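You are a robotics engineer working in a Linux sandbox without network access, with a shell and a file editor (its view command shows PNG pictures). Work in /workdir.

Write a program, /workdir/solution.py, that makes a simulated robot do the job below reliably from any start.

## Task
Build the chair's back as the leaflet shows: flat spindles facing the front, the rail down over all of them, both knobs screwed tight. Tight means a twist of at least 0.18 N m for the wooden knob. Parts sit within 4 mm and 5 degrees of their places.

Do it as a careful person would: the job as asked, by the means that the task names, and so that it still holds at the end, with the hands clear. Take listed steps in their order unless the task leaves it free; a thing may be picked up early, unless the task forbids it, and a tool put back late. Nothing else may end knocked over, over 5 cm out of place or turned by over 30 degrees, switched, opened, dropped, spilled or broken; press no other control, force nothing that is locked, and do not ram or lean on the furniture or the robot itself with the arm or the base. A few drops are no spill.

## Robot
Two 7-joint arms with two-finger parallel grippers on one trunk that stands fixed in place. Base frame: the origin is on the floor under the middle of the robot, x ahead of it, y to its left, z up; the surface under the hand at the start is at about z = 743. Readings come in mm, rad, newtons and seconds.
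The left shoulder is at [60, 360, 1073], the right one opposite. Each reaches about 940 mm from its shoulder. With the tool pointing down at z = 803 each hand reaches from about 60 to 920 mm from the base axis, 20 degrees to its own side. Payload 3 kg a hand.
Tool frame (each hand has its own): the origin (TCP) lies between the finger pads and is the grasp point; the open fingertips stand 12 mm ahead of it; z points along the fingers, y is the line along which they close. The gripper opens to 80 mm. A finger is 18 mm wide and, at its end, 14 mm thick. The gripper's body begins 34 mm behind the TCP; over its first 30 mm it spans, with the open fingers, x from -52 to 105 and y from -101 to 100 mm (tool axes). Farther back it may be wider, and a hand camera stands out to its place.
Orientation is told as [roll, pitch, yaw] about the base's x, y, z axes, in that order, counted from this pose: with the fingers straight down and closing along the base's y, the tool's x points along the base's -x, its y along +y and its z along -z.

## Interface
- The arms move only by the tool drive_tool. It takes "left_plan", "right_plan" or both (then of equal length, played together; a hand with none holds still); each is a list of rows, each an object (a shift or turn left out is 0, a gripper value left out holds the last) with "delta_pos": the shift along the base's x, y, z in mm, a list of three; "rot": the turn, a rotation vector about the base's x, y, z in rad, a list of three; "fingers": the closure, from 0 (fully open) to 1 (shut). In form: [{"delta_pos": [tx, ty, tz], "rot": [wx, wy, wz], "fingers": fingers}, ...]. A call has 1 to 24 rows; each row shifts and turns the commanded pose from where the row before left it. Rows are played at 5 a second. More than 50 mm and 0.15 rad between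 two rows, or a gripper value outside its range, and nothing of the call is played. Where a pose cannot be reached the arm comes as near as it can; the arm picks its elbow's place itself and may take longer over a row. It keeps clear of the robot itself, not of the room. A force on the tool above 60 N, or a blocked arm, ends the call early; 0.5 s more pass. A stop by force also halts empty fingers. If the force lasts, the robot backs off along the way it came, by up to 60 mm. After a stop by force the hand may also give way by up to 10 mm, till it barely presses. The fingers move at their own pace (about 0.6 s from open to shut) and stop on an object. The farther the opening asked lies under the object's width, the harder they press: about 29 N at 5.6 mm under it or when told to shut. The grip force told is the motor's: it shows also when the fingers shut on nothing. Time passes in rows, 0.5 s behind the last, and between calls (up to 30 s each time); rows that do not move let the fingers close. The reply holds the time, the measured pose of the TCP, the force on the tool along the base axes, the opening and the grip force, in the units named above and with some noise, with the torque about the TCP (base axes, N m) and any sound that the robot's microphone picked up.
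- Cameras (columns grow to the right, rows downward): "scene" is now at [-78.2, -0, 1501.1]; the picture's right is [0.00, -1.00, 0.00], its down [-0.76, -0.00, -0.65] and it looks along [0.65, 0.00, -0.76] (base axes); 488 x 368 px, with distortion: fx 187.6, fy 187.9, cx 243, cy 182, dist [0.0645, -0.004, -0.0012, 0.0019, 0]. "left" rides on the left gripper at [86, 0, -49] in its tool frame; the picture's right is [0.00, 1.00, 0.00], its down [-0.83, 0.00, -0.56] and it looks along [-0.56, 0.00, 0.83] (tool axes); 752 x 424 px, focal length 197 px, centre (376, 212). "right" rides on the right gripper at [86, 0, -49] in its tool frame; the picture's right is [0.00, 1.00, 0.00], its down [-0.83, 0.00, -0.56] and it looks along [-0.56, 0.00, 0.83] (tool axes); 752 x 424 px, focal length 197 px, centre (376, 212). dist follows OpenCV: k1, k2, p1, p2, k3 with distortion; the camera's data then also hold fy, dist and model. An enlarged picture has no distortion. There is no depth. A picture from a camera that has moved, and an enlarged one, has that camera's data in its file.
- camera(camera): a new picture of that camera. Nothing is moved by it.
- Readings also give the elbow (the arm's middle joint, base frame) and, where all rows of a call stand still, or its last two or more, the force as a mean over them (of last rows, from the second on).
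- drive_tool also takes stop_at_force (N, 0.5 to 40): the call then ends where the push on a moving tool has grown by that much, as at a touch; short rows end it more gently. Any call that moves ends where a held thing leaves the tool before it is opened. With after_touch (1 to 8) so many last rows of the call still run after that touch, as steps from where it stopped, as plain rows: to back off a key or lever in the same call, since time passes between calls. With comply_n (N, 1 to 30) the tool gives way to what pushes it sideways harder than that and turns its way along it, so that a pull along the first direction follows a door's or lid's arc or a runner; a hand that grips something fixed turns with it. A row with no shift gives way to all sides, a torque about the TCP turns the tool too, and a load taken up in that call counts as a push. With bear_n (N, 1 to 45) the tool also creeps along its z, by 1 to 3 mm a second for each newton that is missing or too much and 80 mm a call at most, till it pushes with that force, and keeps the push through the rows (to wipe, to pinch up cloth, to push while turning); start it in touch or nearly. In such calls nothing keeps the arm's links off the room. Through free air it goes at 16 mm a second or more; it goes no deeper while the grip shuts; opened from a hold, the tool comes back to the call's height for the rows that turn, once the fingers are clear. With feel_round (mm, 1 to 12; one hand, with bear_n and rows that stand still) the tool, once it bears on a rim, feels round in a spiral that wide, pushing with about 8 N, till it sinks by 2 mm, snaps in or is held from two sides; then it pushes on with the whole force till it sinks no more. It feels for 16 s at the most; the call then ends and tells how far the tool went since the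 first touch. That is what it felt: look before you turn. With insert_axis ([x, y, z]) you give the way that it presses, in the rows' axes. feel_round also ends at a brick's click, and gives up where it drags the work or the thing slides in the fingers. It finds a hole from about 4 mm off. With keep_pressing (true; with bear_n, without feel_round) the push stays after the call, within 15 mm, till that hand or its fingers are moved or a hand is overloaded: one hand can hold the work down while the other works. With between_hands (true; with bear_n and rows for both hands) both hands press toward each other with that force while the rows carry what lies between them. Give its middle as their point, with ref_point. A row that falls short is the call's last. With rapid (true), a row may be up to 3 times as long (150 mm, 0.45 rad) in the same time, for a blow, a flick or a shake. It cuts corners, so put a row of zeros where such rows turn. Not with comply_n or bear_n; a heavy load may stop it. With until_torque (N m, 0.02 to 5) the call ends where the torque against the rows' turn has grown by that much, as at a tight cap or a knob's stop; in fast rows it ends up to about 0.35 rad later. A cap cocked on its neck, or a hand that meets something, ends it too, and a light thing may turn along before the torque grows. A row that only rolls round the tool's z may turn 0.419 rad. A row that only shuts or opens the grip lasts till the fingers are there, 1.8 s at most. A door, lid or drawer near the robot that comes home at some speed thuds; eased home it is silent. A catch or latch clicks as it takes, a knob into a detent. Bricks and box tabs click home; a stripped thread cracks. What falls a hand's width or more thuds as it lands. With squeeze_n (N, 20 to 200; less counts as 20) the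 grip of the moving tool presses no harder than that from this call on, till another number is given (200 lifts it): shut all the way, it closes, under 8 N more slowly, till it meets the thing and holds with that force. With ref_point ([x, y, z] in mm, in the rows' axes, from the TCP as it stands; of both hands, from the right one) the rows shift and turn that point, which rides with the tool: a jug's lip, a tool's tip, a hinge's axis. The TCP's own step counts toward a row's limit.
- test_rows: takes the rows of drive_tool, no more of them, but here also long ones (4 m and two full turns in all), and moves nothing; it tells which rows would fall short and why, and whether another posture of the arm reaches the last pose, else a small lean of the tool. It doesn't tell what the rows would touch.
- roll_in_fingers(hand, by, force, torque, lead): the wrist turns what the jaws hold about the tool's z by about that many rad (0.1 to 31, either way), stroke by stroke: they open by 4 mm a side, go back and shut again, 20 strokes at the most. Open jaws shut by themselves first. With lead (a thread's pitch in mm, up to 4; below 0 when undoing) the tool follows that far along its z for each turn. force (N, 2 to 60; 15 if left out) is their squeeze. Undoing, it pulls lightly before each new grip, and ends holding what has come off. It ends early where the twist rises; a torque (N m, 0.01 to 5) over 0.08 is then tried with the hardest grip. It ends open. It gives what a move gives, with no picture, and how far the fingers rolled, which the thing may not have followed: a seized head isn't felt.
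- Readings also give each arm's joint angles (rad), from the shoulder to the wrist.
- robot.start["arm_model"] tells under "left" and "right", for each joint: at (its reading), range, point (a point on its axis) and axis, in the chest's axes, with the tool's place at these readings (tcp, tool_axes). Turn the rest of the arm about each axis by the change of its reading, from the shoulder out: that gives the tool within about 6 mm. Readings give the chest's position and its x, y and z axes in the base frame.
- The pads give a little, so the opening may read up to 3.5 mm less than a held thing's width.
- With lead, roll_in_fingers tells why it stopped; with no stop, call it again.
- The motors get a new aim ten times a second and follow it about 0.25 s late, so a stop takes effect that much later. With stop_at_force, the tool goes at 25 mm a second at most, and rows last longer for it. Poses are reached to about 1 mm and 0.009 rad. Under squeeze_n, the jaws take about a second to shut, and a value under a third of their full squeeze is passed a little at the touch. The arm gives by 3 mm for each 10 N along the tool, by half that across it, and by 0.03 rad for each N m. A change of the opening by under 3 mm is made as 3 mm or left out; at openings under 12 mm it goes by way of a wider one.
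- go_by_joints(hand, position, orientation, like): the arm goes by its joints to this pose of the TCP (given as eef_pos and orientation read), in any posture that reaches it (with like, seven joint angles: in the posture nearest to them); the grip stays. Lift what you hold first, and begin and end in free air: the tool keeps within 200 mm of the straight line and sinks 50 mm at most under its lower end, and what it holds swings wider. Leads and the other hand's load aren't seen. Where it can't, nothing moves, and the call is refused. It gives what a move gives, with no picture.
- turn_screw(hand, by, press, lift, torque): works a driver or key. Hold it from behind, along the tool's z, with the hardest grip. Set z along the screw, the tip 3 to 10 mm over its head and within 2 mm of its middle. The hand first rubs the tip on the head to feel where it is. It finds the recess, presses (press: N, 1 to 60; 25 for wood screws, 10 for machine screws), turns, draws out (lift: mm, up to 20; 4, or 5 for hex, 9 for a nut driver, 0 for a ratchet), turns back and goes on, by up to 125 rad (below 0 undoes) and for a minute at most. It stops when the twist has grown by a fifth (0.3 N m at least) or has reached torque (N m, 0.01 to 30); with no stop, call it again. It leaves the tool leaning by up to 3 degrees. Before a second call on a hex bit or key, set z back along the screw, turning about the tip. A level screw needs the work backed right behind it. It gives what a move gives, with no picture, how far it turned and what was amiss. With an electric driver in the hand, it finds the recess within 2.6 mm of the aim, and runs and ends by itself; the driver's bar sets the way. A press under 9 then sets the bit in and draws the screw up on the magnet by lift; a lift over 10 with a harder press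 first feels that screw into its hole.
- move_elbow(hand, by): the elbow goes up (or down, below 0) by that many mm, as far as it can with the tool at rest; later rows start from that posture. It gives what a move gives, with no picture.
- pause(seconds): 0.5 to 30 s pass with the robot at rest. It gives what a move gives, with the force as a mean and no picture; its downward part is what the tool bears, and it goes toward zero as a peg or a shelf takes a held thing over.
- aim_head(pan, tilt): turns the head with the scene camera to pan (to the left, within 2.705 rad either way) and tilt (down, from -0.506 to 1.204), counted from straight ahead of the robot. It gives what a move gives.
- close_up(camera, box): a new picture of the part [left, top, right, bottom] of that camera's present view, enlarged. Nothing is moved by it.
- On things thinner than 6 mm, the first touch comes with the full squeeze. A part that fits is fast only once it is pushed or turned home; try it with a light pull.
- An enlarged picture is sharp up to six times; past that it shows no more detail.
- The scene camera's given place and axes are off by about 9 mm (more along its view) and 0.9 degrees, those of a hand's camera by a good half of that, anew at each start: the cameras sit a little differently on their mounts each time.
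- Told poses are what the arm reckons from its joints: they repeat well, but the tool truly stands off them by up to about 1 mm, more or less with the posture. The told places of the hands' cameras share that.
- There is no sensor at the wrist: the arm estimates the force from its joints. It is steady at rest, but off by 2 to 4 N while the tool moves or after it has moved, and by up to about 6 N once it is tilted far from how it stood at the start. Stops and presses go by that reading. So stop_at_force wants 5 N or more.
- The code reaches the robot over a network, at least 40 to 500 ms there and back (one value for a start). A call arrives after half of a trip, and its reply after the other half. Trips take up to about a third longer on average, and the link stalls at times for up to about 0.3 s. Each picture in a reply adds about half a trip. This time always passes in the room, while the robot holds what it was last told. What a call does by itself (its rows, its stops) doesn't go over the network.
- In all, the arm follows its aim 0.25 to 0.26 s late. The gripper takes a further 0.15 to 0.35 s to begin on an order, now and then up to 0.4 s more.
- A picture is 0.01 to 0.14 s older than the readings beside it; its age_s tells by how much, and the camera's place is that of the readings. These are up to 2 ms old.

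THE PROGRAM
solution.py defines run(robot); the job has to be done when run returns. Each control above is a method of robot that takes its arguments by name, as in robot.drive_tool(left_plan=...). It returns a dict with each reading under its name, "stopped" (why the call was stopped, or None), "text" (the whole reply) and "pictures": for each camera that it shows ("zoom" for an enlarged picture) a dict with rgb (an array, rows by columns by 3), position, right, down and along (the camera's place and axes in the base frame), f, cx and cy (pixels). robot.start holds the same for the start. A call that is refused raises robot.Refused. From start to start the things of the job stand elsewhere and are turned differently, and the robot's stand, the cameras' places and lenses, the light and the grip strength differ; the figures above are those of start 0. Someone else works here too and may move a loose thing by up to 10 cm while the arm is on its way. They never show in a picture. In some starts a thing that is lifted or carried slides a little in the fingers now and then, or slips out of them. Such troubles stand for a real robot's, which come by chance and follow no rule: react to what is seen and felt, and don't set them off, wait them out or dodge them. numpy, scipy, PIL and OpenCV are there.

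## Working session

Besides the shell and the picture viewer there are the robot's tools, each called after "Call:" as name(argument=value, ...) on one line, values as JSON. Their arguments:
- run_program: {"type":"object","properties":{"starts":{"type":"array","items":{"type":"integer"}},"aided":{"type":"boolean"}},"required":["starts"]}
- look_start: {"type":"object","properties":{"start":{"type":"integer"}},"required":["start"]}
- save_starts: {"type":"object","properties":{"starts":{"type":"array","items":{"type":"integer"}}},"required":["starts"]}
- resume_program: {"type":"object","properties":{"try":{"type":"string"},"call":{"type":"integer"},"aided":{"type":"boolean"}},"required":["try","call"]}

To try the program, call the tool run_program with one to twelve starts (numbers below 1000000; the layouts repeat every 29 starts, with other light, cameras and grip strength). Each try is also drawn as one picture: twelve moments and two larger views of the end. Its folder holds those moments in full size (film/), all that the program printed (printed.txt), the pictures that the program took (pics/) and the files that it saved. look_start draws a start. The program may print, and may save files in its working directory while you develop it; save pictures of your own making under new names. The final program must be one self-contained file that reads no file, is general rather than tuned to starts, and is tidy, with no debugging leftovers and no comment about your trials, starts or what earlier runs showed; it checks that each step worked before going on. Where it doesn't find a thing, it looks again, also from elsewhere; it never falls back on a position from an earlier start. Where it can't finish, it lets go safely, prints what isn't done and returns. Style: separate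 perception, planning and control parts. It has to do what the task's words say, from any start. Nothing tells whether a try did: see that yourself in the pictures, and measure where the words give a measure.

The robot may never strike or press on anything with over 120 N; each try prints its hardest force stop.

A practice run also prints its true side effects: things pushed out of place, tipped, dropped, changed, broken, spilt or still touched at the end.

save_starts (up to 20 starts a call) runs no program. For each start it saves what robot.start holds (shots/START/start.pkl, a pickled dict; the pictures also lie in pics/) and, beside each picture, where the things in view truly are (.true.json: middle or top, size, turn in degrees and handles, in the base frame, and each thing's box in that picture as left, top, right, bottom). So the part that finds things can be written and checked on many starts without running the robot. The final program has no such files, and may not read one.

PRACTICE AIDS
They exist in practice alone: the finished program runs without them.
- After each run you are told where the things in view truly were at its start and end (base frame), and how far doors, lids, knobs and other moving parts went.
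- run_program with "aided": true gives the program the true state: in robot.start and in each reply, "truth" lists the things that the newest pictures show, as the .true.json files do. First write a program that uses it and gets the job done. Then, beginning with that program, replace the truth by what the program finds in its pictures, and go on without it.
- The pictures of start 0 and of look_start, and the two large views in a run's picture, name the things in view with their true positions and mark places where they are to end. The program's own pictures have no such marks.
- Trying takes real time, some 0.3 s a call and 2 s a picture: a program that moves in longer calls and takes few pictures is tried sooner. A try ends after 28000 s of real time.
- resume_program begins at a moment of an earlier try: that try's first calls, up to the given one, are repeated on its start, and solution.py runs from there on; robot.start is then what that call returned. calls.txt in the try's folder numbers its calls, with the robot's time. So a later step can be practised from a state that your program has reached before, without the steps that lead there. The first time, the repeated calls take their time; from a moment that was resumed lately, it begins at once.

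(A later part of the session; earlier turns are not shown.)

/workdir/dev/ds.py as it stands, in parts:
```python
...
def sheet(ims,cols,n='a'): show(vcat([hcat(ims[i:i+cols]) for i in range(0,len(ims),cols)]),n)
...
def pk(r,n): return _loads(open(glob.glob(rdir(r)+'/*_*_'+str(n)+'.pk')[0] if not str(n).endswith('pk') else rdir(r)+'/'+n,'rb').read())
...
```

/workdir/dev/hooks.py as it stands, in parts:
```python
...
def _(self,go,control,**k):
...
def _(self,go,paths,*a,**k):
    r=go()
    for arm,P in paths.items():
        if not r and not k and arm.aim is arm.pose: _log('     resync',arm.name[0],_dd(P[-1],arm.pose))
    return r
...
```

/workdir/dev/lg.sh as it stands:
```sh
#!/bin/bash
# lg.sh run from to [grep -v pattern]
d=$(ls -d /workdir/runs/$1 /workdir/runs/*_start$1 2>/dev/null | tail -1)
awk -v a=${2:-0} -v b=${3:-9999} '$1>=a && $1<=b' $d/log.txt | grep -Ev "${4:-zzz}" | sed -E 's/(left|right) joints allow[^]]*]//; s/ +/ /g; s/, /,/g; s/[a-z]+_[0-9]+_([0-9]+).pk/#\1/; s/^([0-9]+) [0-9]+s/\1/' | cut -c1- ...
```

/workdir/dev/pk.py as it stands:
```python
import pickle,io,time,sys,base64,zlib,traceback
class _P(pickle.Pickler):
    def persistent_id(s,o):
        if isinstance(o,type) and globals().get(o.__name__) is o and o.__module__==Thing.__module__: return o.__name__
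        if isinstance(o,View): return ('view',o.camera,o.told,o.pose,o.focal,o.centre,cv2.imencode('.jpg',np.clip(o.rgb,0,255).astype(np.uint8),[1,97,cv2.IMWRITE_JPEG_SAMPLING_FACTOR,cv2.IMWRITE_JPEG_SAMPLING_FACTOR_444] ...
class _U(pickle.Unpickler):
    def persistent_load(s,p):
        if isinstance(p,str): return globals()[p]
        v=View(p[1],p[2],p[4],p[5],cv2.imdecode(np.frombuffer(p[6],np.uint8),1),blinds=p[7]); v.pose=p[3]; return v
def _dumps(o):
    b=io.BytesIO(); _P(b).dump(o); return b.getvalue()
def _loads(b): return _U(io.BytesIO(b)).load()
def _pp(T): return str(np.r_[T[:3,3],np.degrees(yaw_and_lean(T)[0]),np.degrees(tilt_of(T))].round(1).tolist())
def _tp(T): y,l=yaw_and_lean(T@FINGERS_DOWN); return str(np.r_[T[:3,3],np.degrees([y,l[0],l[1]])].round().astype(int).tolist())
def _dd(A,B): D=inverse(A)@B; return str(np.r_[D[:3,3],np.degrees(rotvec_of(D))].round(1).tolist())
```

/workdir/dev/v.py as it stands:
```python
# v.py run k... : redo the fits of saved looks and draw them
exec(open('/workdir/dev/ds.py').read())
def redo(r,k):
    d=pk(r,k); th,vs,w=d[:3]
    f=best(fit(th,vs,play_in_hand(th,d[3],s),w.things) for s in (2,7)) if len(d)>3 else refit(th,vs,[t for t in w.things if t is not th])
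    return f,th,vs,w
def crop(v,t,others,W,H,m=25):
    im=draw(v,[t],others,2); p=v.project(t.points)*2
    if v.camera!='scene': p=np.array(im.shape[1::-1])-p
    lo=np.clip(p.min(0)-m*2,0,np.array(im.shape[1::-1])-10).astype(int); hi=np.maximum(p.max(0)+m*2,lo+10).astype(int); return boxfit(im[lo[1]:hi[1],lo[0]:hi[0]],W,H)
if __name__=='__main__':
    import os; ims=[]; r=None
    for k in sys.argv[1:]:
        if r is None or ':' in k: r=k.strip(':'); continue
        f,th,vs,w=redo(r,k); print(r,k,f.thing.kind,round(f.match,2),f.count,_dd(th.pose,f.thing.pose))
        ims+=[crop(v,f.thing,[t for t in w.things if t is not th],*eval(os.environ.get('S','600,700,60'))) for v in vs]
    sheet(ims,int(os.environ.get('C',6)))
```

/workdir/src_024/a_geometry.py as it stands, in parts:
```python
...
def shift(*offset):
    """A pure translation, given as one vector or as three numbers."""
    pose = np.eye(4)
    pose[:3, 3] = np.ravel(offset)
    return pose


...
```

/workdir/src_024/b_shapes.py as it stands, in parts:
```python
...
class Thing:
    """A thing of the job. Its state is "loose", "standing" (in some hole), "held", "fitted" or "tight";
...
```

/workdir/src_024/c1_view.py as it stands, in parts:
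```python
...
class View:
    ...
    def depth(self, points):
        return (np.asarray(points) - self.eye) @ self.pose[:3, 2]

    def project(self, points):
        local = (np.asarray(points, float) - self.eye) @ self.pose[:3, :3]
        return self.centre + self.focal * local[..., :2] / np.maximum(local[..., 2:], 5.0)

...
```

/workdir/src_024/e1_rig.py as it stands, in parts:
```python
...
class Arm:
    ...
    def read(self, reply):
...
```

```bash
cd /workdir; cat > dev/tr.sh <<'E'
#!/bin/bash
# the story of the troubles
awk -v a=${2:-0} -v b=${3:-9999} '$1<a||$1>b{next} /FORCED|TROUBLE|DRAG|go failed|force on the tool (was|exce)|CLEAR/{print} /TAKE/&&/loose/{print} / stock /{s=$1" "$6$7" "$(NF-1); getline; gsub(/(se|bl|kn|ra)\[[^]]*\] ?/,""); $1="";$2=""; if(s!~/\[\]/||$0~/\[/) print s,$0}' /workdir/runs/$1/log.txt | sed -E 's/ +/ /g; s/, /,/g; s/[a-z]+_[0-9]+_([0-9]+).pk/#\1/; s/^([0-9]+) [0-9]+s/\1/; s/ None None//; s/TROUBLE/!/; s/ spindle//' | cut -c1-130 | awk '{k=$0; sub(/^[0-9]+/,"",k); gsub(/#[0-9]+/,"",k); if(!(k in s)) print; s[k]=1}'
E
chmod +x dev/tr.sh; for s in 18 10 27 21 3 24; do echo == $s; dev/tr.sh 026_start$s | head -32; done
```

```text
== 18
44 []sel #2 fl[810.8,-382.6,754.5,-177.5,90.0]
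44 TAKE right flat loose [809,-335,760,92,0,0] at 48 w 11.6
55 FORCED DROP flat 7 12 [616,-168,956,91,0,-26]
58 go failed right [480,-47,1066,90,0,-45] at [479,-47,1064,90,0,-45] [-0.04,-0.2,0.52,2.4,1.14,0.87,-1.85]
58 ! the flat has slipped out of the right hand
80 []sel #4 fl[620.5,-212.8,793.4,-158.8,91.1]
80 TAKE right flat loose [619,-165,794,92,0,0] at 48 w 11.6
124 FORCED DROP flat 1 7 [583,-374,982,56,0,1]
127 go failed right [604,-216,975,48,0,0] at [603,-216,975,48,0,0] [-0.06,0.16,0.33,2.13,-0.07,0.86,-0.53]
149 []sel #13 fl[576.3,-372.2,787.4,-121.8,90.0]
149 TAKE right flat loose [481,-313,793,148,0,0] at 112 w 30.2
230 FORCED DROP round 5 8 [518,-260,988,48,0,0]
233 go failed right [593,-261,976,48,0,0] at [593,-261,976,48,0,0] [0.09,0.1,0.09,2.2,-0.01,0.84,-0.65]
233 ! the round has slipped out of the right hand
256 ['round']sel #33 
317 FORCED DROP round 8 14 [474,-188,985,41,0,16]
320 go failed right [603,-85,976,63,0,16] at [603,-84,975,63,0,16] [0.2,0.44,0.36,1.71,-0.31,1.28,-0.42]
342 ['round']sel #48 ro[525.0,-248.4,792.3,153.6,92.2]
351 ['round']sel #49 ro[524.8,-248.2,792.3,153.4,92.2]
360 ['round']sel #50 ro[524.7,-248.5,792.0,153.6,92.2]
360 TAKE left round loose [534,-231,795,-156,0,44] at 20 w 12.1
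364 go failed left [534,-231,915,-156,0,44] at [531,-235,950,-159,-5,41] [0.86,0.84,0.31,1.23,-1.0,1.29,-1.31]
364 ! a move was stopped
387 []sel #51 ro[532.3,-249.4,792.3,154.4,92.2] ro[478.3,-162.9,787.5,100.5,83.5]
387 TAKE right round loose [498,-159,793,10,0,0] at 20 w 12.2
398 go failed right [459,-49,1053,67,0,-42] at [442,-108,854,67,0,-42] [-0.32,0.47,0.52,2.7,-0.86,-0.53,-0.2]
423 []sel #53 ro[452.0,-101.0,787.8,113.5,84.0] ro[534.6,-175.8,793.1,169.2,92.2]
423 TAKE right round loose [505,-78,794,24,0,0] at 58 w 18.5
457 TAKE left round loose [538,-156,794,-141,0,44] at 20 w 12.1
460 TAKE left round loose [530,-154,794,-145,0,44] at 20 w 12.1
468 ! the left hand has missed the round
491 []sel #62 ro[531.1,-175.6,792.9,166.2,92.2]
== 10
44 []sel #2 fl[777.7,-181.1,756.4,-4.9,90.0]
44 TAKE right flat loose [771,-259,764,-95,0,18] at 78 w 19.5
55 FORCED DROP flat 18 29 [608,-132,1005,9,0,-12]
58 go failed right [480,-32,1072,90,0,-36] at [481,-31,1072,90,0,-36] [0.44,-0.16,0.11,2.35,0.84,0.77,-1.59]
58 ! the flat has slipped out of the right hand
81 []sel #4 fl[533.8,-134.7,756.2,137.0,85.4]
107 FORCED DROP flat 7 9 [666,-105,979,-2,0,0]
121 DRAG right [424,-34,958,90,0,0] [30. 30. 0.]
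152 []sel #18 fl[533.1,-125.5,756.9,116.4,89.9]
152 ! there is no way to move the flat
177 []sel #19 fl[533.2,-125.6,757.0,96.8,90.2]
202 []sel #20 fl[533.1,-125.7,757.0,93.7,90.2]
227 []sel #21 fl[533.3,-125.7,756.9,93.8,90.2]
252 []sel #22 fl[533.4,-125.6,757.2,92.9,90.2]
== 27
54 FORCED DROP flat 7 8 [600,-303,970,-8,0,0]
76 FORCED DROP flat 7 10 [685,-324,971,8,0,0]
79 go failed right [691,-279,971,30,0,0] at [692,-280,970,30,0,0] [0.11,0.37,0.02,1.83,-0.02,0.94,-0.38]
79 ! the flat has slipped out of the right hand
102 ['flat']sel #12 
138 ! a flat does not show
222 []sel #25 fl[715.8,-371.9,783.1,165.4,90.0]
222 TAKE right flat loose [721,-353,783,75,0,-18] at 20 w 11.6
286 FORCED DROP round 1 4 [477,-370,972,22,0,0]
289 go failed right [471,-265,972,14,0,0] at [470,-264,972,15,0,0] [0.03,-0.23,0.2,2.61,0.06,0.77,-0.08]
289 ! the round has slipped out of the right hand
312 ['round']sel #39 
341 FORCED DROP round 8 8 [647,-286,971,44,0,0]
343 go failed right [647,-285,971,44,0,0] at [647,-286,971,44,0,0] [0.1,0.24,0.03,2.02,-0.01,0.88,-0.64]
366 []sel #44 ro[456.4,-294.0,755.1,66.3,92.2]
387 ! there is no way to move the round
410 []sel #51 ro[456.5,-294.2,755.2,66.4,92.2]
435 []sel #52 ro[456.5,-294.4,755.5,66.3,92.2]
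460 []sel #53 ro[456.6,-294.2,755.3,66.3,92.2]
485 []sel #54 ro[456.6,-294.4,755.0,66.4,92.2]
== 21
70 FORCED DROP flat 6 9 [557,-208,976,118,0,0]
73 go failed right [528,-164,974,139,0,0] at [528,-164,974,140,0,0] [0.07,0.01,0.33,2.33,-0.01,0.8,-2.04]
73 ! the flat has slipped out of the right hand
95 ['flat']sel #10 
123 FORCED DROP flat 10 12 [464,-165,976,124,0,0]
129 go failed right [439,-134,985,146,-2,-9] at [438,-134,983,146,-2,-9] [0.52,-0.18,-0.03,2.51,0.2,0.85,-2.19]
152 ['flat']sel #17 fl[452.5,-174.2,787.7,-151.7,91.0]
161 ['flat']sel #18 fl[452.6,-174.1,787.6,-145.8,91.0]
170 ['flat']sel #19 fl[453.0,-174.9,787.1,-142.7,90.7]
170 TAKE right flat loose [429,-134,793,121,0,-27] at 48 w 11.6
181 ! the right hand has missed the flat
204 ['flat']sel #21 fl[452.6,-174.2,787.4,-152.5,91.0]
213 ['flat']sel #22 fl[452.5,-174.1,787.3,-143.6,90.8]
222 ['flat']sel #23 fl[452.7,-174.5,787.2,-141.8,90.8]
222 TAKE right flat loose [443,-157,792,121,0,9] at 20 w 11.6
228 ! the right arm has no room to take the flat
251 ['flat']sel #25 fl[452.5,-174.6,787.5,-137.7,90.9]
260 ['flat']sel #26 fl[452.9,-174.7,787.6,-144.5,90.9]
269 ['flat']sel #27 fl[452.9,-174.9,787.4,-142.9,90.8]
269 TAKE left flat loose [443,-158,793,121,0,-18] at 20 w 11.6
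304 ! a flat does not show
== 3
46 []sel #2 fl[790.5,-333.6,749.7,-176.3,90.0]
46 TAKE right flat loose [787,-286,755,94,0,0] at 48 w 11.6
72 FORCED DROP flat 6 14 [510,98,1075,-28,-22,-13]
75 go failed left [548,165,972,-24,0,0] at [549,166,971,-24,0,0] [0.33,0.06,0.04,2.26,-0.0,0.81,-0.03]
75 ! the flat has slipped out of the left hand
98 []sel #6 fl[524.2,47.8,784.6,-148.8,90.0]
98 TAKE right flat loose [499,89,790,121,0,0] at 48 w 11.6
177 FORCED DROP round 1 9 [417,-202,974,67,0,1]
180 go failed right [331,130,972,66,0,0] at [331,131,972,66,0,1] [0.67,0.18,0.4,2.13,-0.09,0.86,-0.02]
180 ! the round has slipped out of the right hand
203 ['round']sel #25 
231 FORCED DROP round 2 9 [444,-157,974,49,1,0]
239 go failed right [329,129,964,36,0,1] at [328,130,971,36,1,0] [0.99,0.15,0.08,2.15,-0.0,0.83,0.44]
239 ! a move fell short
304 ! a round does not show
== 24
44 []sel #2 fl[629.3,-434.3,744.0,55.8,85.2]
54 FORCED DROP flat 6 11 [504,-371,969,65,0,0]
57 go failed right [527,-320,967,26,0,0] at [526,-319,967,26,0,0] [-0.04,-0.09,0.13,2.46,0.02,0.76,-0.38]
57 ! the flat has slipped out of the right hand
79 ['flat']sel #5 fl[629.4,-434.7,743.9,55.8,85.2]
88 ['flat']sel #6 fl[629.6,-434.4,744.2,55.8,85.2]
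98 ['flat']sel #7 fl[629.7,-434.2,744.1,55.8,85.2]
109 FORCED DROP flat 7 8 [591,-346,967,-11,0,0]
133 TAKE right flat loose [603,-474,752,56,0,18] at 48 w 11.6
164 ! a flat does not show
186 ['flat']sel #27 
```

```bash
cd /workdir && for s in 14 7; do echo == $s; dev/tr.sh 026_start$s | grep -v "go failed"| head -24; done; cat > dev/h7.py <<'E'
exec(open('/workdir/dev/ds.py').read())
exec(open('/workdir/dev/v.py').read().split("if __name__")[0])
ims=[]
for r,k,c in (('026_start24',5,(434,-419,778)),('026_start27',12,(740,-280,780))):
    _,views,w=pk(r,k); t=Thing('knob',shift(c))
    for v in views[:1]+views[2:]:
        p=v.project(np.array(c)); h=int(130*v.focal/v.depth(np.array(c)))
        im=np.clip(v.rgb,0,255).astype(np.uint8); im=cv2.getRectSubPix(im,(2*h,2*h),tuple(map(float,p))); im=im if v.camera=='scene' else im[::-1,::-1]
        ims.append(cv2.resize(im,(380,380),interpolation=cv2.INTER_CUBIC))
sheet(ims,4)
E
python3 dev/h7.py
```

```text
== 14
44 []sel #2 fl[803.2,-375.0,754.7,-148.0,90.0]
44 TAKE right flat loose [778,-334,761,122,0,-9] at 48 w 11.6
88 FORCED DROP flat 1 7 [636,-308,986,60,0,0]
91 ! the flat has slipped out of the right hand
113 ['flat']sel #11 
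149 ! a flat does not show
== 7
44 []sel #2 fl[790.9,-288.0,741.2,-62.0,90.0]
54 FORCED DROP flat 5 10 [676,-73,1005,53,0,0]
57 ! the flat has slipped out of the right hand
80 ['flat']sel #5 fl[791.2,-288.2,741.2,-62.0,90.0]
89 ['flat']sel #6 fl[791.4,-288.2,741.2,-62.1,90.0]
98 ['flat']sel #7 fl[791.2,-288.2,741.1,-62.0,90.0]
108 FORCED DROP flat 3 8 [675,-170,973,136,0,0]
134 ['flat']sel #10 fl[791.4,-288.3,741.4,-62.2,90.0] fl[606.2,-300.2,781.9,12.2,103.6]
143 ['flat']sel #11 fl[791.4,-288.3,741.7,-62.4,90.0] fl[606.0,-300.2,782.0,10.6,103.6]
152 ['flat']sel #12 fl[791.1,-288.5,741.8,-62.4,90.0] fl[606.0,-300.1,782.0,10.5,103.6]
152 TAKE right flat loose [629,-357,767,-68,0,44] at 63 w 14.8
185 ['flat']sel #14 fl[791.2,-288.4,741.7,-62.3,90.0] fl[604.0,-306.0,780.7,71.8,103.5]
194 ['flat']sel #15 fl[791.3,-288.3,741.8,-62.4,90.0] fl[603.7,-305.9,780.8,65.7,103.2]
203 ['flat']sel #16 fl[791.2,-288.4,741.8,-62.4,90.0] fl[603.7,-306.0,780.7,65.6,103.2]
203 TAKE right flat loose [773,-298,748,167,0,0] at 20 w 11.6
237 TAKE right flat loose [633,-376,763,-67,0,36] at 78 w 19.5
244 TAKE right flat loose [638,-371,748,-72,0,36] at 78 w 19.4
267 ! the flat has slipped out of the left hand
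290 ['flat']sel #27 fl[556.2,-15.5,775.4,174.4,90.0]
299 ['flat']sel #28 fl[555.8,-15.7,775.6,174.2,90.0]
308 ['flat']sel #29 fl[555.6,-16.4,775.4,174.0,90.0]
308 TAKE right flat loose [561,31,782,84,0,0] at 48 w 11.6
343 ! a flat does not show
366 ['flat']sel #36 
```

View /workdir/view/a.png

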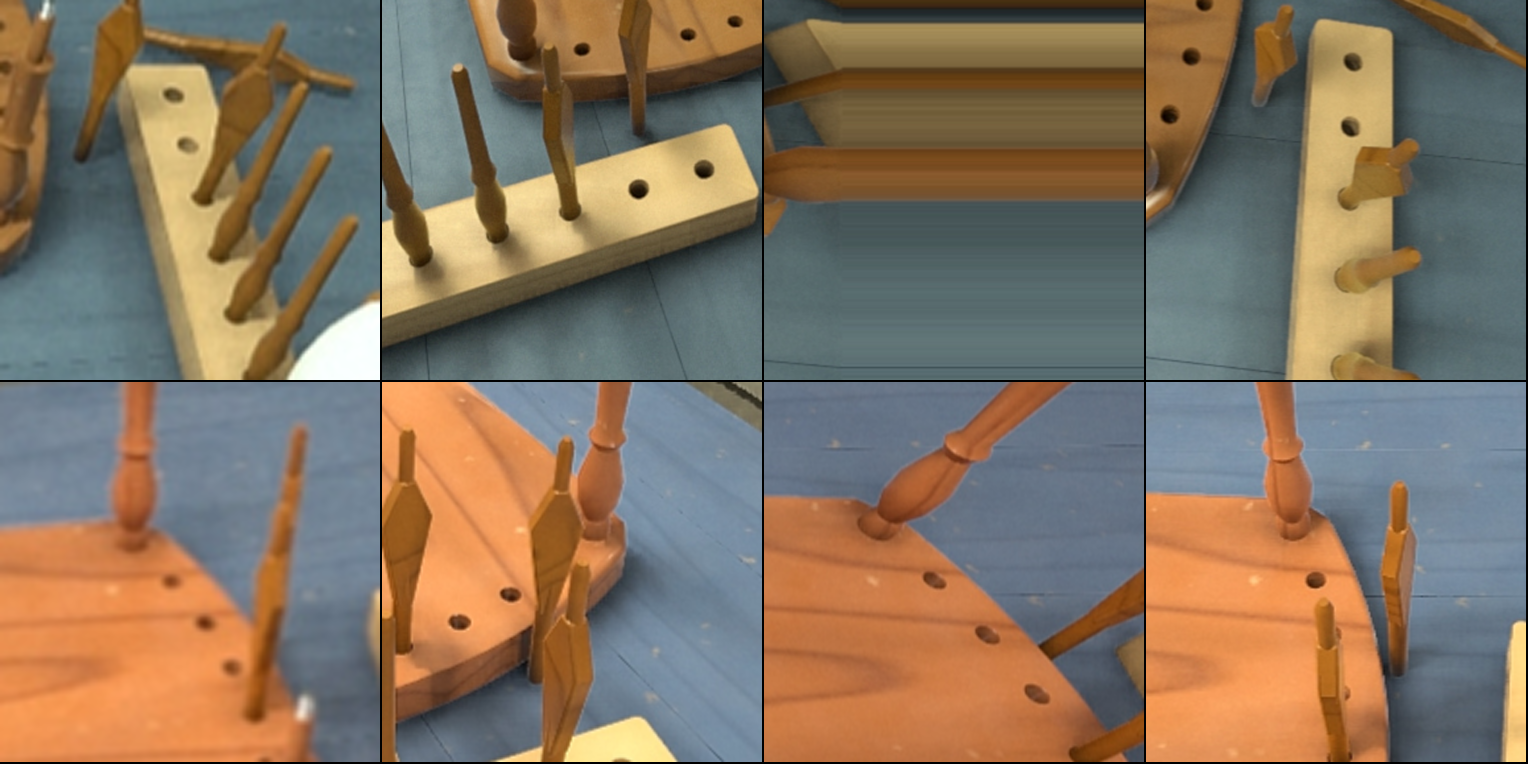

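```bash
cd /workdir && cat dev/f2.py; echo ----; cat dev/f3.py | head -30; cat dev/par.sh; dev/lg.sh 026_start10 121 132 | cut -c1-170
```

```text
exec(open('/workdir/dev/ds.py').read())
import os; sys.path.insert(0,'dev'); from lay import things
def world_of(i,flip=0):
    th,leaf=true_things(things(i)); w=World(); w.things=th; w.seat=w.every('seat')[0]; w.clutter=[]; w.seat_home=w.seat.middle; w.table_top=corners((230,-700,0),(1150,800,0))
    if leaf:
        F,h,_=leaf; w.clutter=[(F@shift(0,0,hh/2-h[2]),np.array([h[0]-d,h[1]-d,hh/2]),0) for d,hh in ((0,70),(25,150),(55,280))]
    sp=[t for t in th if t.state=='standing']
    if not w.every('block'):
        r=w.every('round'); th.append(Thing('block',upright(r[3].pose[:3,3]+25*EZ,bearing(r[3].middle-r[0].middle))))
    b=w.every('block')[0]
    for t in sp: t.base=b; t.place=int(round(carry(inverse(b.pose),t.middle)[0]/48))+3
    for t in w.every('flat','loose'):
        t.pose=resting('flat',WAYS_UP['flat'][i%29==24],(*t.middle[:2],w.table),0); t.pose=resting('flat',WAYS_UP['flat'][i%29==24],(*t.middle[:2],w.table),np.radians([x for x in things(i) if x['tilt']>20][0]['yaw'])-np.pi/2*(i%29!=24)+flip*np.pi-bearing(t.pose[:3,2]))
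    return w
C={}
_f=Router.is_free
def is_free(self,*a):
    r=_f(self,*a); C['free' if r else 'blk']=C.get('free' if r else 'blk',0)+1; C['R']=self; return r
Router.is_free=is_free
_g=Kinematics.follow
def follow(self,*a):
    r=_g(self,*a); C['fol']=C.get('fol',0)+(r is not None); return r
Kinematics.follow=follow
def desc(T): y,l=yaw_and_lean(T@FINGERS_DOWN); return str(np.r_[T[:3,3],np.degrees([y,*l])].round().astype(int))
def move(pl,arm,goal,op,log):
    C.clear(); p=pl.route(arm,goal,op)
    if p is None:
        R=C.pop('R',None)
        if os.environ.get('V'): log.append('\n   '+str((arm.name,bool(arm.held),dict(C),desc(arm.aim),desc(goal),str(arm.joints),R and str(np.r_[R.hand_clearance(arm.aim),R.hand_clearance(goal)])))+'\n')
    if p is None: log.append('NOROUTE'); arm.joints=(pl.router(arm,op,None).postures(goal) or [arm.joints])[0]
    else: arm.joints=arm.kinematics.follow(p,arm.joints)[-1]
    arm.aim=arm.pose=goal
    if arm.elbow_lean>0.3:
        arm.opening=op; r=pl.pilot(arm,op).righting(goal,arm.joints); N[0]+=1
        if not r: log.append('NORIGHT%.1f'%arm.joints[2])
        else:
            rise=r[0][2,3]-goal[2,3]
            q=arm.kinematics.follow(path_through(r[0],[],goal),r[1])
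            if rise or arm.elbow_lean>1 or abs(r[1][2])>0.3: log.append('(%.1f^%d>%.1f)'%(arm.joints[2],rise,q[-1][2] if q else 9))
            if q: arm.joints=q[-1]
N=[0]
def descend(pl,arm,goal,log):
    R=pl.pilot(arm); q=arm.kinematics.follow(path_through(arm.aim,[],goal),arm.joints)
    if not q: log.append('NODESC')
    elif min(map(R.arm_clearance,q))<15: log.append('CLOSE%.0f'%min(map(R.arm_clearance,q)))
    up=q and arm.kinematics.follow(path_through(goal,[],raised(goal,45)),q[-1])
    if up: arm.joints=up[-1]
IDLE=Hands.IDLE
if __name__=='__main__':
  for i in map(int,sys.argv[2:]):
    w=world_of(i,int(sys.argv[1])); arms={h:Arm(h,start(i)) for h in HANDS}; log=[]; t0=time.time()
    def clear(arm):
        o=arms[OTHER[arm.name]]
        if gap_between(o.aim,IDLE[o.name])[0]>1: move(Planner(w,arms),o,IDLE[o.name],80,log)
    for kind in ('flat','round','rail','knob'):
        n=0
        while w.every(kind,'loose','standing','held'):
            pl=Planner(w,arms); c=w.every(kind,'held') or w.every(kind,'loose','standing'); t=pl.next_transfer(c); n+=1
            if c[0].state!='held' and kind!='knob':
                t1=time.time(); d=pl.making_room(c,t)
                if d:
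                    place=int(carry(inverse(w.seat.pose),d.pose[:3,3])[0]>0); w.move(w.seat,w.after_dragging(place,d.offset).seat.pose); log.append('DRAG%d%s%s:%.1f(%ds)'%(place,d.offset[:2].round(),desc(d.pose),d.cost,time.time()-t1)); continue
            if not t or n>16:
                log.append(kind.upper()+'!!'); x=c[0]; g=w.places_for(x)[0]; x.pose,x.state,x.base,x.place=g.pose,g.state,g.base,g.place
                for a in arms.values(): a.held=None
                continue
            x=t.thing; take=t.grasp.tool_to_take(x); a=t.arm; g=t.target; clear(a)
            if x.state!='held':
                if t.cost>1.5 or x.state=='loose' or g.state!='fitted': log.append('%s%s%s%s>%s%s:%.1f'%(kind[:2],'%d_%d'%(n,inverse(t.grasp.grip)[2,3]) if x.state=='loose' and kind=='flat' else '',t.arm.name[0].upper(),'p%.0f'%(10*tilt_of(take@FINGERS_DOWN)) if tilt_of(take@FINGERS_DOWN)>.1 else '',g.state[0] if g.state!='fitted' else '',g.place if g.place is not None else '',t.cost))
                move(pl,a,raised(take,rise_over(x)),t.grasp.opening,log); descend(pl,a,take,log); a.opening=t.grasp.width; a.held,a.grasp=x,replace(t.grasp,cost=0); a.aim=a.pose=raised(take,45); x.state,x.base,x.place='held',None,None; x.pose=raised(x.pose@t.grasp.swing,45)
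            elif g.state=='held':
                b=arms[OTHER[a.name]]; move(pl,a,t.grasp.tool_at(g.pose),t.grasp.width,log); x.pose=g.pose; a.opening=12
                move(pl,b,g.next_hold.tool_at(g.pose@shift(50*EZ)),30,log); b.held,b.grasp=x,replace(g.next_hold,cost=0); a.held=None; b.aim=b.pose=g.next_hold.tool_at(g.pose); a.aim=a.pose=a.aim@shift(-50*EZ)
                if os.environ.get('V'): log.append('\n meet '+desc(a.aim)+str(a.joints)+desc(b.aim)+str(b.joints)+'\n')
            else:
                move(pl,a,raised(t.grasp.tool_at(g.pose),g.hover),t.grasp.width,log); descend(pl,a,t.grasp.tool_at(g.pose),log); a.opening=t.grasp.opening; a.held=None; a.aim=a.pose=raised(t.grasp.tool_at(g.pose),50)
                if g.state=='standing': log.append('s%d'%g.place)
                x.pose,x.state,x.base,x.place=g.pose,g.state,g.base,g.place
    for k in w.every('knob'):
        r=Planner(w,arms).screwing(k); log.append('sc%s%.1f'%(r.arm.name[0].upper(),r.sweep) if r else 'SCREW!!')
    print(i,'%.0fs'%(time.time()-t0),N,*log,flush=True); N[0]=0
----
__name__='x'
exec(open('/workdir/dev/f2.py').read())
for i in map(int,sys.argv[1:]):
    w=world_of(i,0); arms={h:Arm(h,start(i)) for h in HANDS}; pl=Planner(w,arms); print(i,carry(w.seat.pose,POSTS))
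    th=w.every('flat','loose') or w.every('flat')
    for place, offset in itertools.product(range(2), ring(43, 0, 8)):
        w2=w.after_dragging(place,offset)
        if not w2: continue
        d=pl.dragging(place,offset); p2=Planner(w2,arms); t=p2.direct(w2.things[w.things.index(th[0])])
        print(place,offset.round(),round(cost_of(d),1),round(p2.screwing_cost(),1),round(cost_of(t),1),t and (t.arm.name,desc(t.grasp.tool_to_take(th[0]))))
#!/bin/bash
# par.sh script firstargs -- runs on even/odd layouts
export OMP_NUM_THREADS=1 OPENBLAS_NUM_THREADS=1
timeout 560 python3 "$@" $(seq 0 2 28) > /tmp/a.txt 2>&1 & timeout 560 python3 "$@" $(seq 1 2 28) > /tmp/b.txt 2>&1; wait; cat /tmp/a.txt /tmp/b.txt | sort -n -s
121 locate flat True 0.91/89 [-0.1,0.0,0.1,-0.1,0.1,0.2] #16
121 -> fitted [688.9,-74.8,760.3,178.2,0.2]
121 DRAG right [424,-34,958,90,0,0] [30. 30. 0.]
123 locate seat True 0.85/428 [-0.1,-0.1,0.3,0.0,0.0,0.0] #17
125 . stop r[423,-34,958,90,0,0] z958.2 o39.6 F[-1,0,0] T0.24 
126 true f599,-82:-2.0 f627,-127:-78.0
126 . r[424,-34,959,90,0,0] z958.6 o11.0 F[0,-1,0] T0.35 
127 true c619,78:177.0 f700,-66:175.0 f611,-72:-4.0 f627,-122:-87.0
127 . stop r[436,-19,958,90,0,1] z958.0 o11.0 F[3,4,-1] T0.07 stopped in row 1 (right hand): the force on the tool changed by as much as was asked; the commanded pose now
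128 . r[436,-19,958,90,0,1] z958.0 o40.0 F[-1,-1,-1] T0.19 
129 resync r [3.2,-0.3,-0.7,-0.1,-0.6,-0.0]
131 J r j3 -0.7>-0.3 z1230 [0.3,-0.3,0.2] 
```

```bash
cd /workdir && ls && wc -l src/*.py && ls dev runs | head -200
```

```text
dev
pics
runs
shots
solution.py
src
src_016
src_024
start0
view
   116 src/a_geometry.py
   235 src/b_shapes.py
    98 src/c1_view.py
   210 src/c2_fit.py
   298 src/c3_survey.py
   133 src/c4_eyes.py
    89 src/d1_kin.py
   142 src/d2_route.py
   137 src/d3_world.py
   333 src/d4_plan.py
   147 src/e1_rig.py
   257 src/e2_hands.py
   156 src/f_job.py
  2351 total
dev:
ba.py
c1.py
c2.py
c3.py
c4.py
c5.py
c6.py
cal.pkl
cal0L.pkl
cal0R.pkl
ds.py
e1.py
e2.py
e3.py
e4.py
e5.py
e6.py
e7.py
ed.py
ends.py
f1.py
f2.py
f3.py
fe.py
fy.py
g1.py
g2.py
g3.py
g4.py
g5.py
grid.py
h1.py
h2.py
h3.py
h4.py
h5.py
h6.py
h7.py
hooks.py
kn.py
kt.sh
lay.py
lg.sh
mk.py
mont.py
p1.py
p2.py
p3.py
p4.py
p5.py
par.sh
pk.py
t1.py
t2.py
t3.py
t4.py
t5.py
t6.py
t7.py
test_drop.py
test_ik.py
test_knob.py
test_one.py
tr.sh
tv.py
tw.sh
v.py
vis.py
vs.py
xlib.py

runs:
003_start0
004_start0
005_start0
006_start0
007_start0
008_start0
010_start24
010_start9
011_start15
011_start30
011_start31
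011_start36
011_start41
011_start45
011_start48
011_start52
011_start62
011_start64
011_start80
011_start97
012_start0
012_start3
013_start3
014_start3
015_start0
015_start1
015_start5
015_start9
016_start0
016_start1
016_start12
016_start15
016_start16
016_start19
016_start2
016_start23
016_start24
016_start4
016_start7
016_start9
017_start4
018_start4
019_start0
019_start1
020_start10
020_start11
020_start12
020_start2
020_start23
020_start26
020_start4
020_start6
021_start23
022_start13
022_start14
022_start17
022_start18
022_start20
022_start21
022_start22
022_start25
022_start27
022_start28
022_start4
022_start8
023_start4
024_start4
025_start13
025_start16
025_start19
025_start20
025_start21
025_start3
025_start5
025_start9
026_start10
026_start14
026_start18
026_start21
026_start24
026_start27
026_start3
026_start7
```

```bash
cd /workdir && cat src/a_geometry.py src/b_shapes.py
```

```text
"""Builds the back of a chair: three flat and four round spindles, the top rail and two knobs.

The file has five parts: geometry and the shapes of the things, perception, planning,
control, and the job itself. Lengths are in mm, angles in rad, poses are 4 x 4 matrices.
"""
import heapq
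import itertools
from contextlib import suppress
from copy import copy, deepcopy
from dataclasses import dataclass, field, replace
from functools import cached_property, partial

import cv2
import numpy as np
from numpy.linalg import inv as inverse
from scipy import ndimage
from scipy.optimize import least_squares
from scipy.spatial.transform import Rotation

# ======================================================================================
# Geometry
# ======================================================================================

EX, EY, EZ = np.eye(3)
HANDS = ("left", "right")
SIDE = {"left": 1.0, "right": -1.0}
OTHER = {"left": "right", "right": "left"}


def skew(v):
    return np.array([[0.0, -v[2], v[1]], [v[2], 0.0, -v[0]], [-v[1], v[0], 0.0]])


def unit(v):
    v = np.asarray(v, float)
    return v / np.maximum(np.linalg.norm(v, axis=-1, keepdims=True), 1e-9)


def wrap(angle, period=2 * np.pi):
    return (angle + period / 2) % period - period / 2


def shift(*offset):
    """A pure translation, given as one vector or as three numbers."""
    pose = np.eye(4)
    pose[:3, 3] = np.ravel(offset)
    return pose


def turn(rotvec):
    """A pure rotation, given as a rotation vector."""
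    pose = np.eye(4)
    pose[:3, :3] = cv2.Rodrigues(np.array(rotvec, float))[0]
    return pose


def rotvec_of(pose):
    return Rotation.from_matrix(pose[:3, :3]).as_rotvec()


def carry(pose, points):
    """Takes points from the frame of a pose into the frame that the pose is given in."""
    return np.asarray(points, float) @ pose[:3, :3].T + pose[:3, 3]


def bearing(v):
    return float(np.arctan2(v[1], v[0]))


def swing_to(axis):
    """The shortest rotation vector that takes z to the given direction."""
    across = np.array([-axis[1], axis[0], 0.0])
    if np.linalg.norm(across) < 1e-9:
        return np.pi * EX * (axis[2] < 0)
    return unit(across) * np.arctan2(np.linalg.norm(across), axis[2])


def yaw_and_lean(pose):
    """Splits a rotation into turn(yaw * z) @ turn(lean), with lean about a level axis."""
    lean = -swing_to(pose[2, :3])
    return bearing((pose @ turn(-lean))[:3, 0]), lean


def tilt_of(pose):
    return float(np.arccos(np.clip(pose[2, 2], -1, 1)))


def upright(position, yaw=0.0):
    return shift(position) @ turn(yaw * EZ)


def raised(pose, height):
    return shift(height * EZ) @ pose


def gap_between(a, b):
    """The distance and the angle between two poses."""
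    return float(np.linalg.norm(a[:3, 3] - b[:3, 3])), float(np.linalg.norm(rotvec_of(inverse(a) @ b)))


def is_near(a, b, distance, angle):
    return bool(np.less(gap_between(a, b), (distance, angle)).all())


def corners(low, high):
    return np.array(list(itertools.product(*zip(low, high))), float)


def ring(radius, height=0.0, count=24):
    angle = np.linspace(0, 2 * np.pi, count, endpoint=False)
    return np.c_[radius * np.cos(angle), radius * np.sin(angle), np.full(count, float(height))]


FINGERS_DOWN = turn(np.pi * EY)


# ======================================================================================
# The shapes of the things
# ======================================================================================

PARTS = {"flat": 3, "round": 4, "rail": 1, "knob": 2}  # how many of each, in the leaflet's order
NAMES = {"flat": "flat spindle", "round": "round spindle", "rail": "top rail", "knob": "knob"}
SPINDLES, SPINDLE_DEPTH = ("flat", "round"), 24.0
SEAT_THICKNESS, HOLE_RADIUS = 34.0, 6.9
SHOULDER_HEIGHT, POST_GRIP, STUD_HEIGHT = 150.0, 174.0, 199.0
RAIL_HEIGHT, RAIL_WIDTH = 36.0, 26.0
THREAD_PITCH, THREAD_LENGTH, KNOB_GRIP, TIGHT_TWIST = 1.0, 6.5, 18.5, 0.18
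KNOB_SEAT = SHOULDER_HEIGHT + RAIL_HEIGHT
BLOCK_HEIGHT, BLOCK_DEPTH = 35.0, 25.0
TABLE_HEIGHT = 743.0  # nominal; the true height follows from the seat once it is seen
ROUND_PROFILE = [(0, 4.4), (3, 5.9), (25, 5.8), (45, 8.3), (61, 9.45), (85, 6.0), (91.8, 7.9), (100, 5.73),
                 (165, 4.52), (183, 4.55), (188.3, 2.4)]
STUD_PROFILE = [(185, 2.9), (197, 2.9), (198.3, 1.9)]


def back_curve(x):
    """Points of the bow that holes, posts and rail follow; x runs along it, y to the rear."""
    x = np.asarray(x, float)
    return np.stack([x, -41.0 * (x / 178.0) ** 2, 0 * x], -1)


def back_heading(x):
    return bearing(back_curve(x + 1) - back_curve(x - 1))


HOLES = back_curve(44.0 * np.arange(-3, 4))
POSTS = back_curve([-178.0, 178.0])
HOLE_KINDS = ("round", "flat", "round", "flat", "round", "flat", "round")
SOCKETS = {"seat": HOLES - SPINDLE_DEPTH * EZ, "block": np.outer(48.0 * np.arange(-3, 4), EX) - BLOCK_DEPTH * EZ}
PLACES = {"flat": SOCKETS["seat"], "round": SOCKETS["seat"], "rail": [SHOULDER_HEIGHT * EZ],
          "knob": POSTS + (KNOB_SEAT + THREAD_LENGTH) * EZ}
SEAT_MIDDLE = np.array([0.0, -155.0, 0.0])


@dataclass
class Shape:
    """For the cameras: bodies made of convex pieces, and hole mouths, traced every `grain` mm.
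    For collisions: rounded boxes where it stands still, and balls where it is carried."""
    bodies: list
    boxes: list
    balls: np.ndarray = None
    mouths: list = field(default_factory=list)
    grain: float = 2.0

    @cached_property
    def pieces(self):
        return sum(self.bodies, [])

    @cached_property
    def points(self):
        return np.vstack(self.pieces)

    @cached_property
    def middle(self):
        return (self.points.min(0) + self.points.max(0)) / 2


def turned(profile, at=(0.0, 0.0, 0.0)):
    """The convex pieces of a turned part, from its (height, radius) profile."""
    return [np.vstack([ring(r0, z0), ring(r1, z1)]) + at
            for (z0, r0), (z1, r1) in zip(profile, profile[1:]) if z1 > z0]


def box(low, high, radius=0.0, frame=np.eye(4)):
    low, high = np.array(low, float), np.array(high, float)
    return frame @ shift((low + high) / 2), (high - low) / 2 - radius, radius


def box_corners(frame, half, radius):
    return carry(frame, corners(-half - radius, half + radius))


def moved_boxes(pose, boxes):
    return [(pose @ frame, half, radius) for frame, half, radius in boxes]


class Obstacles:
    """Rounded boxes and the table, with the clearance that balls have from them."""

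    def __init__(self, boxes, table):
        self.table = table
        self.centres = np.array([frame[:3, 3] for frame, _, _ in boxes]).reshape(-1, 3)
        self.axes = np.array([frame[:3, :3] for frame, _, _ in boxes]).reshape(-1, 3, 3)
        self.halves = np.array([half for _, half, _ in boxes]).reshape(-1, 3)
        self.radii = np.array([radius for _, _, radius in boxes])
        self.bounds = np.einsum("kij,kj->ki", np.abs(self.axes), self.halves) + self.radii[:, None]

    def clearance(self, balls, enough=40.0):
        centres, radii = balls[:, :3], balls[:, 3]
        least = min(enough, (centres[:, 2] - radii).min() - self.table)
        offsets = centres[:, None] - self.centres
        i, k = np.nonzero(np.all(np.abs(offsets) < self.bounds + (radii + enough)[:, None, None], -1))
        if len(i) == 0:
            return least
        beyond = np.abs(np.einsum("ni,nij->nj", offsets[i, k], self.axes[k])) - self.halves[k]
        distance = np.linalg.norm(np.maximum(beyond, 0), axis=1) + np.minimum(beyond.max(1), 0)
        return min(least, (distance - radii[i] - self.radii[k]).min())


def moved_balls(pose, balls):
    return np.c_[carry(pose, balls[:, :3]), balls[:, 3]]


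def rod(radius, foot, top, at=(0.0, 0.0, 0.0)):
    return box((-radius, -radius, foot), (radius, radius, top), 0.8 * min(radius, (top - foot) / 2), shift(at))


def ball_grid(xs, ys, zs, radius):
    return np.array([(*centre, radius) for centre in itertools.product(xs, ys, zs)], float)


def round_spindle_shape():
    heights = np.arange(5.0, 186, 7.5)
    balls = np.c_[0 * heights, 0 * heights, heights, np.interp(heights, *np.array(ROUND_PROFILE).T)]
    return Shape([turned(ROUND_PROFILE)], [rod(9.3, 0, 100), rod(5.5, 100, 189)], balls)


def flat_spindle_shape():
    quarter = np.array([(4.65, 4.45, 62), (15.25, 4.45, 126.5), (3.8, 4.45, 154.3),
                        (3.95, 5.3, 62), (14.55, 5.3, 126.5), (3.1, 5.3, 153.6)])
    paddle = np.vstack([quarter * (x, y, 1) for x in (-1, 1) for y in (-1, 1)])
    pieces = turned([(0, 4.4), (3, 5.88), (64, 5.88)]) + [paddle] + turned([(152, 4.54), (183, 4.54), (188.3, 2.4)])
    balls = np.vstack([ball_grid([0], [0], np.arange(5.0, 186, 7.5), 5.5),
                       ball_grid([-10, 10], [0], [120, 128], 6), ball_grid([-5, 5], [0], [90, 105, 140], 6)])
    return Shape([pieces], [rod(5.8, 0, 189), box((-16, -6, 75), (16, 6, 150), 5)], balls)


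def seat_shape():
    x = np.linspace(-188, 188, 25)
    flank = [(205, -41), (210, -150), (209, -195), (204, -298), (188, -328)]
    outline = np.vstack([back_curve(x)[:, :2] + (0, 28.6), flank, np.array(flank) * (-1, 1)])
    bodies = [[np.vstack([np.c_[outline, np.full(len(outline), z)] for z in (0.5 - SEAT_THICKNESS, -2.0)])]]
    boxes = [box((-210, -329, -SEAT_THICKNESS), (210, -30, 0)), box((-170, -30, -SEAT_THICKNESS), (170, 5, 0)),
             box((-110, 0, -SEAT_THICKNESS), (110, 29, 0))]
    post = [(0, 12), (6, 12), (13, 8.3), (30, 14.8), (48, 16), (72, 9.5), (80, 12.5), (88, 8.8), (150, 11.8),
            (150, 5.3), (183.5, 5.3), (185, 4.3)] + STUD_PROFILE
    for at in POSTS:
        bodies.append(turned(post, at))
        boxes += [rod(16, 0, 85, at), rod(12, 85, 150, at), rod(5.5, 150, STUD_HEIGHT, at)]
    return Shape(bodies, boxes, mouths=[(at, HOLE_RADIUS) for at in HOLES], grain=3.5)


def rail_shape():
    section = [(0, y * side, z) for side in (-1, 1) for y, z in ((12, 0), (13, 1), (13, 34.5), (11.3, 36))]
    spine = back_curve(np.linspace(-199.5, 199.5, 21))
    pieces = [np.vstack([a + section, b + section]) for a, b in zip(spine, spine[1:])]
    boxes = [box((0, -13, 0), (np.linalg.norm(b - a), 13, RAIL_HEIGHT), 0, upright(a, bearing(b - a)))
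             for a, b in zip(spine[::2], spine[2::2])]
    balls = np.vstack([np.c_[back_curve(np.linspace(-188, 188, 30)) + z * EZ, np.full(30, 13.0)] for z in (13, 23)])
    return Shape([pieces], boxes, balls, [(at + RAIL_HEIGHT * EZ, 5.8) for at in POSTS], 4.0)


def knob_shape():
    profile = [(0, 11.1), (3, 10.9), (5.5, 8.9), (14.4, 15.4), (21.6, 14.2), (28.2, 5.9)]
    return Shape([turned(profile)], [rod(15.5, 0, 28)], ball_grid([0], [0], [14], 15), grain=1.0)


def block_shape():
    low, high = (-175, -30, -BLOCK_HEIGHT), (175, 30, 0)
    mouths = [(foot + BLOCK_DEPTH * EZ, HOLE_RADIUS) for foot in SOCKETS["block"]]
    return Shape([[corners(low, high)]], [box(low, high)], mouths=mouths)


SHAPES = {"round": round_spindle_shape(), "flat": flat_spindle_shape(), "seat": seat_shape(),
          "rail": rail_shape(), "knob": knob_shape(), "block": block_shape(),
          "stud": Shape([turned(STUD_PROFILE)], [], grain=0.4)}

# The ways in which each kind can rest on a level top, as the direction in its own frame that points up.
WAYS_UP = {"seat": [EZ], "block": [EZ], "rail": [EZ],
           "knob": [EZ, unit((0, 1, 0.32)), unit((0, 1, -0.12)), unit((0, 1, -1.34)), -EZ],
           "round": [unit((0, 1, -0.039))], "flat": [EY, unit((1, 0, 0.084))]}


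def resting(kind, up, spot, yaw):
    """The pose of a thing that rests on a level top with its middle above `spot`."""
    attitude = turn(yaw * EZ) @ turn(-swing_to(up))
    middle = carry(attitude, SHAPES[kind].middle)
    return shift(np.asarray(spot) - (*middle[:2], carry(attitude, SHAPES[kind].points)[:, 2].min())) @ attitude


PALM_BALLS = np.vstack([
    ball_grid([-8, 8], np.linspace(-86, 86, 15), [-50], 16),
    ball_grid([-15, 15], np.linspace(-86, 86, 11), [-68, -92], 17),
    [(92, 0, -61, 28), (55, 0, -86, 16), (-40, -10, -58, 16), (-40, 10, -58, 16), (10, -65, -135, 32)]])
CAMERA_BOX = box((30, -25, -98), (115, 25, -35))


def finger_balls(opening):
    """Balls that cover both fingers, in the tool's frame."""
    one = np.vstack([ball_grid([-6, 0, 6], [3, 11.5], [-2, 9], 3), ball_grid([-4, 4], [13], [-11], 6),
                     ball_grid([-4, 4], [17], [-20, -30], 7)]) + (0, opening / 2, 0, 0)
    return np.vstack([one, one * (1, -1, 1, 1)])


def hand_boxes(opening):
    """The parts of the hand that can hide things from a camera, in the tool's frame."""
    out = opening / 2
    finger = [((-9.5, out - 0.5, -7), (9.5, out + 15, 13)), ((-11, out + 7, -38), (11, out + 27, -7))]
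    return [box(low, high, 0, turn(angle * EZ)) for low, high in finger for angle in (0, np.pi)] + [
        box((-31, -104, -110), (31, 104, -35))]


@dataclass(eq=False)
class Thing:
    """A thing of the job. Its state is "loose", "standing" (in some hole), "held", "fitted" or "tight";
    `base` is the thing that bears it, and `place` the number of the hole or post."""
    kind: str
    pose: np.ndarray
    state: str = "loose"
    base: object = None
    place: int = None

    @property
    def shape(self):
        return SHAPES[self.kind]

    @property
    def points(self):
        return carry(self.pose, self.shape.points)

    @property
    def middle(self):
        return carry(self.pose, self.shape.middle)

    def pieces(self):
        return [carry(self.pose, piece) for piece in self.shape.pieces]

    def boxes(self):
        return moved_boxes(self.pose, self.shape.boxes)
```

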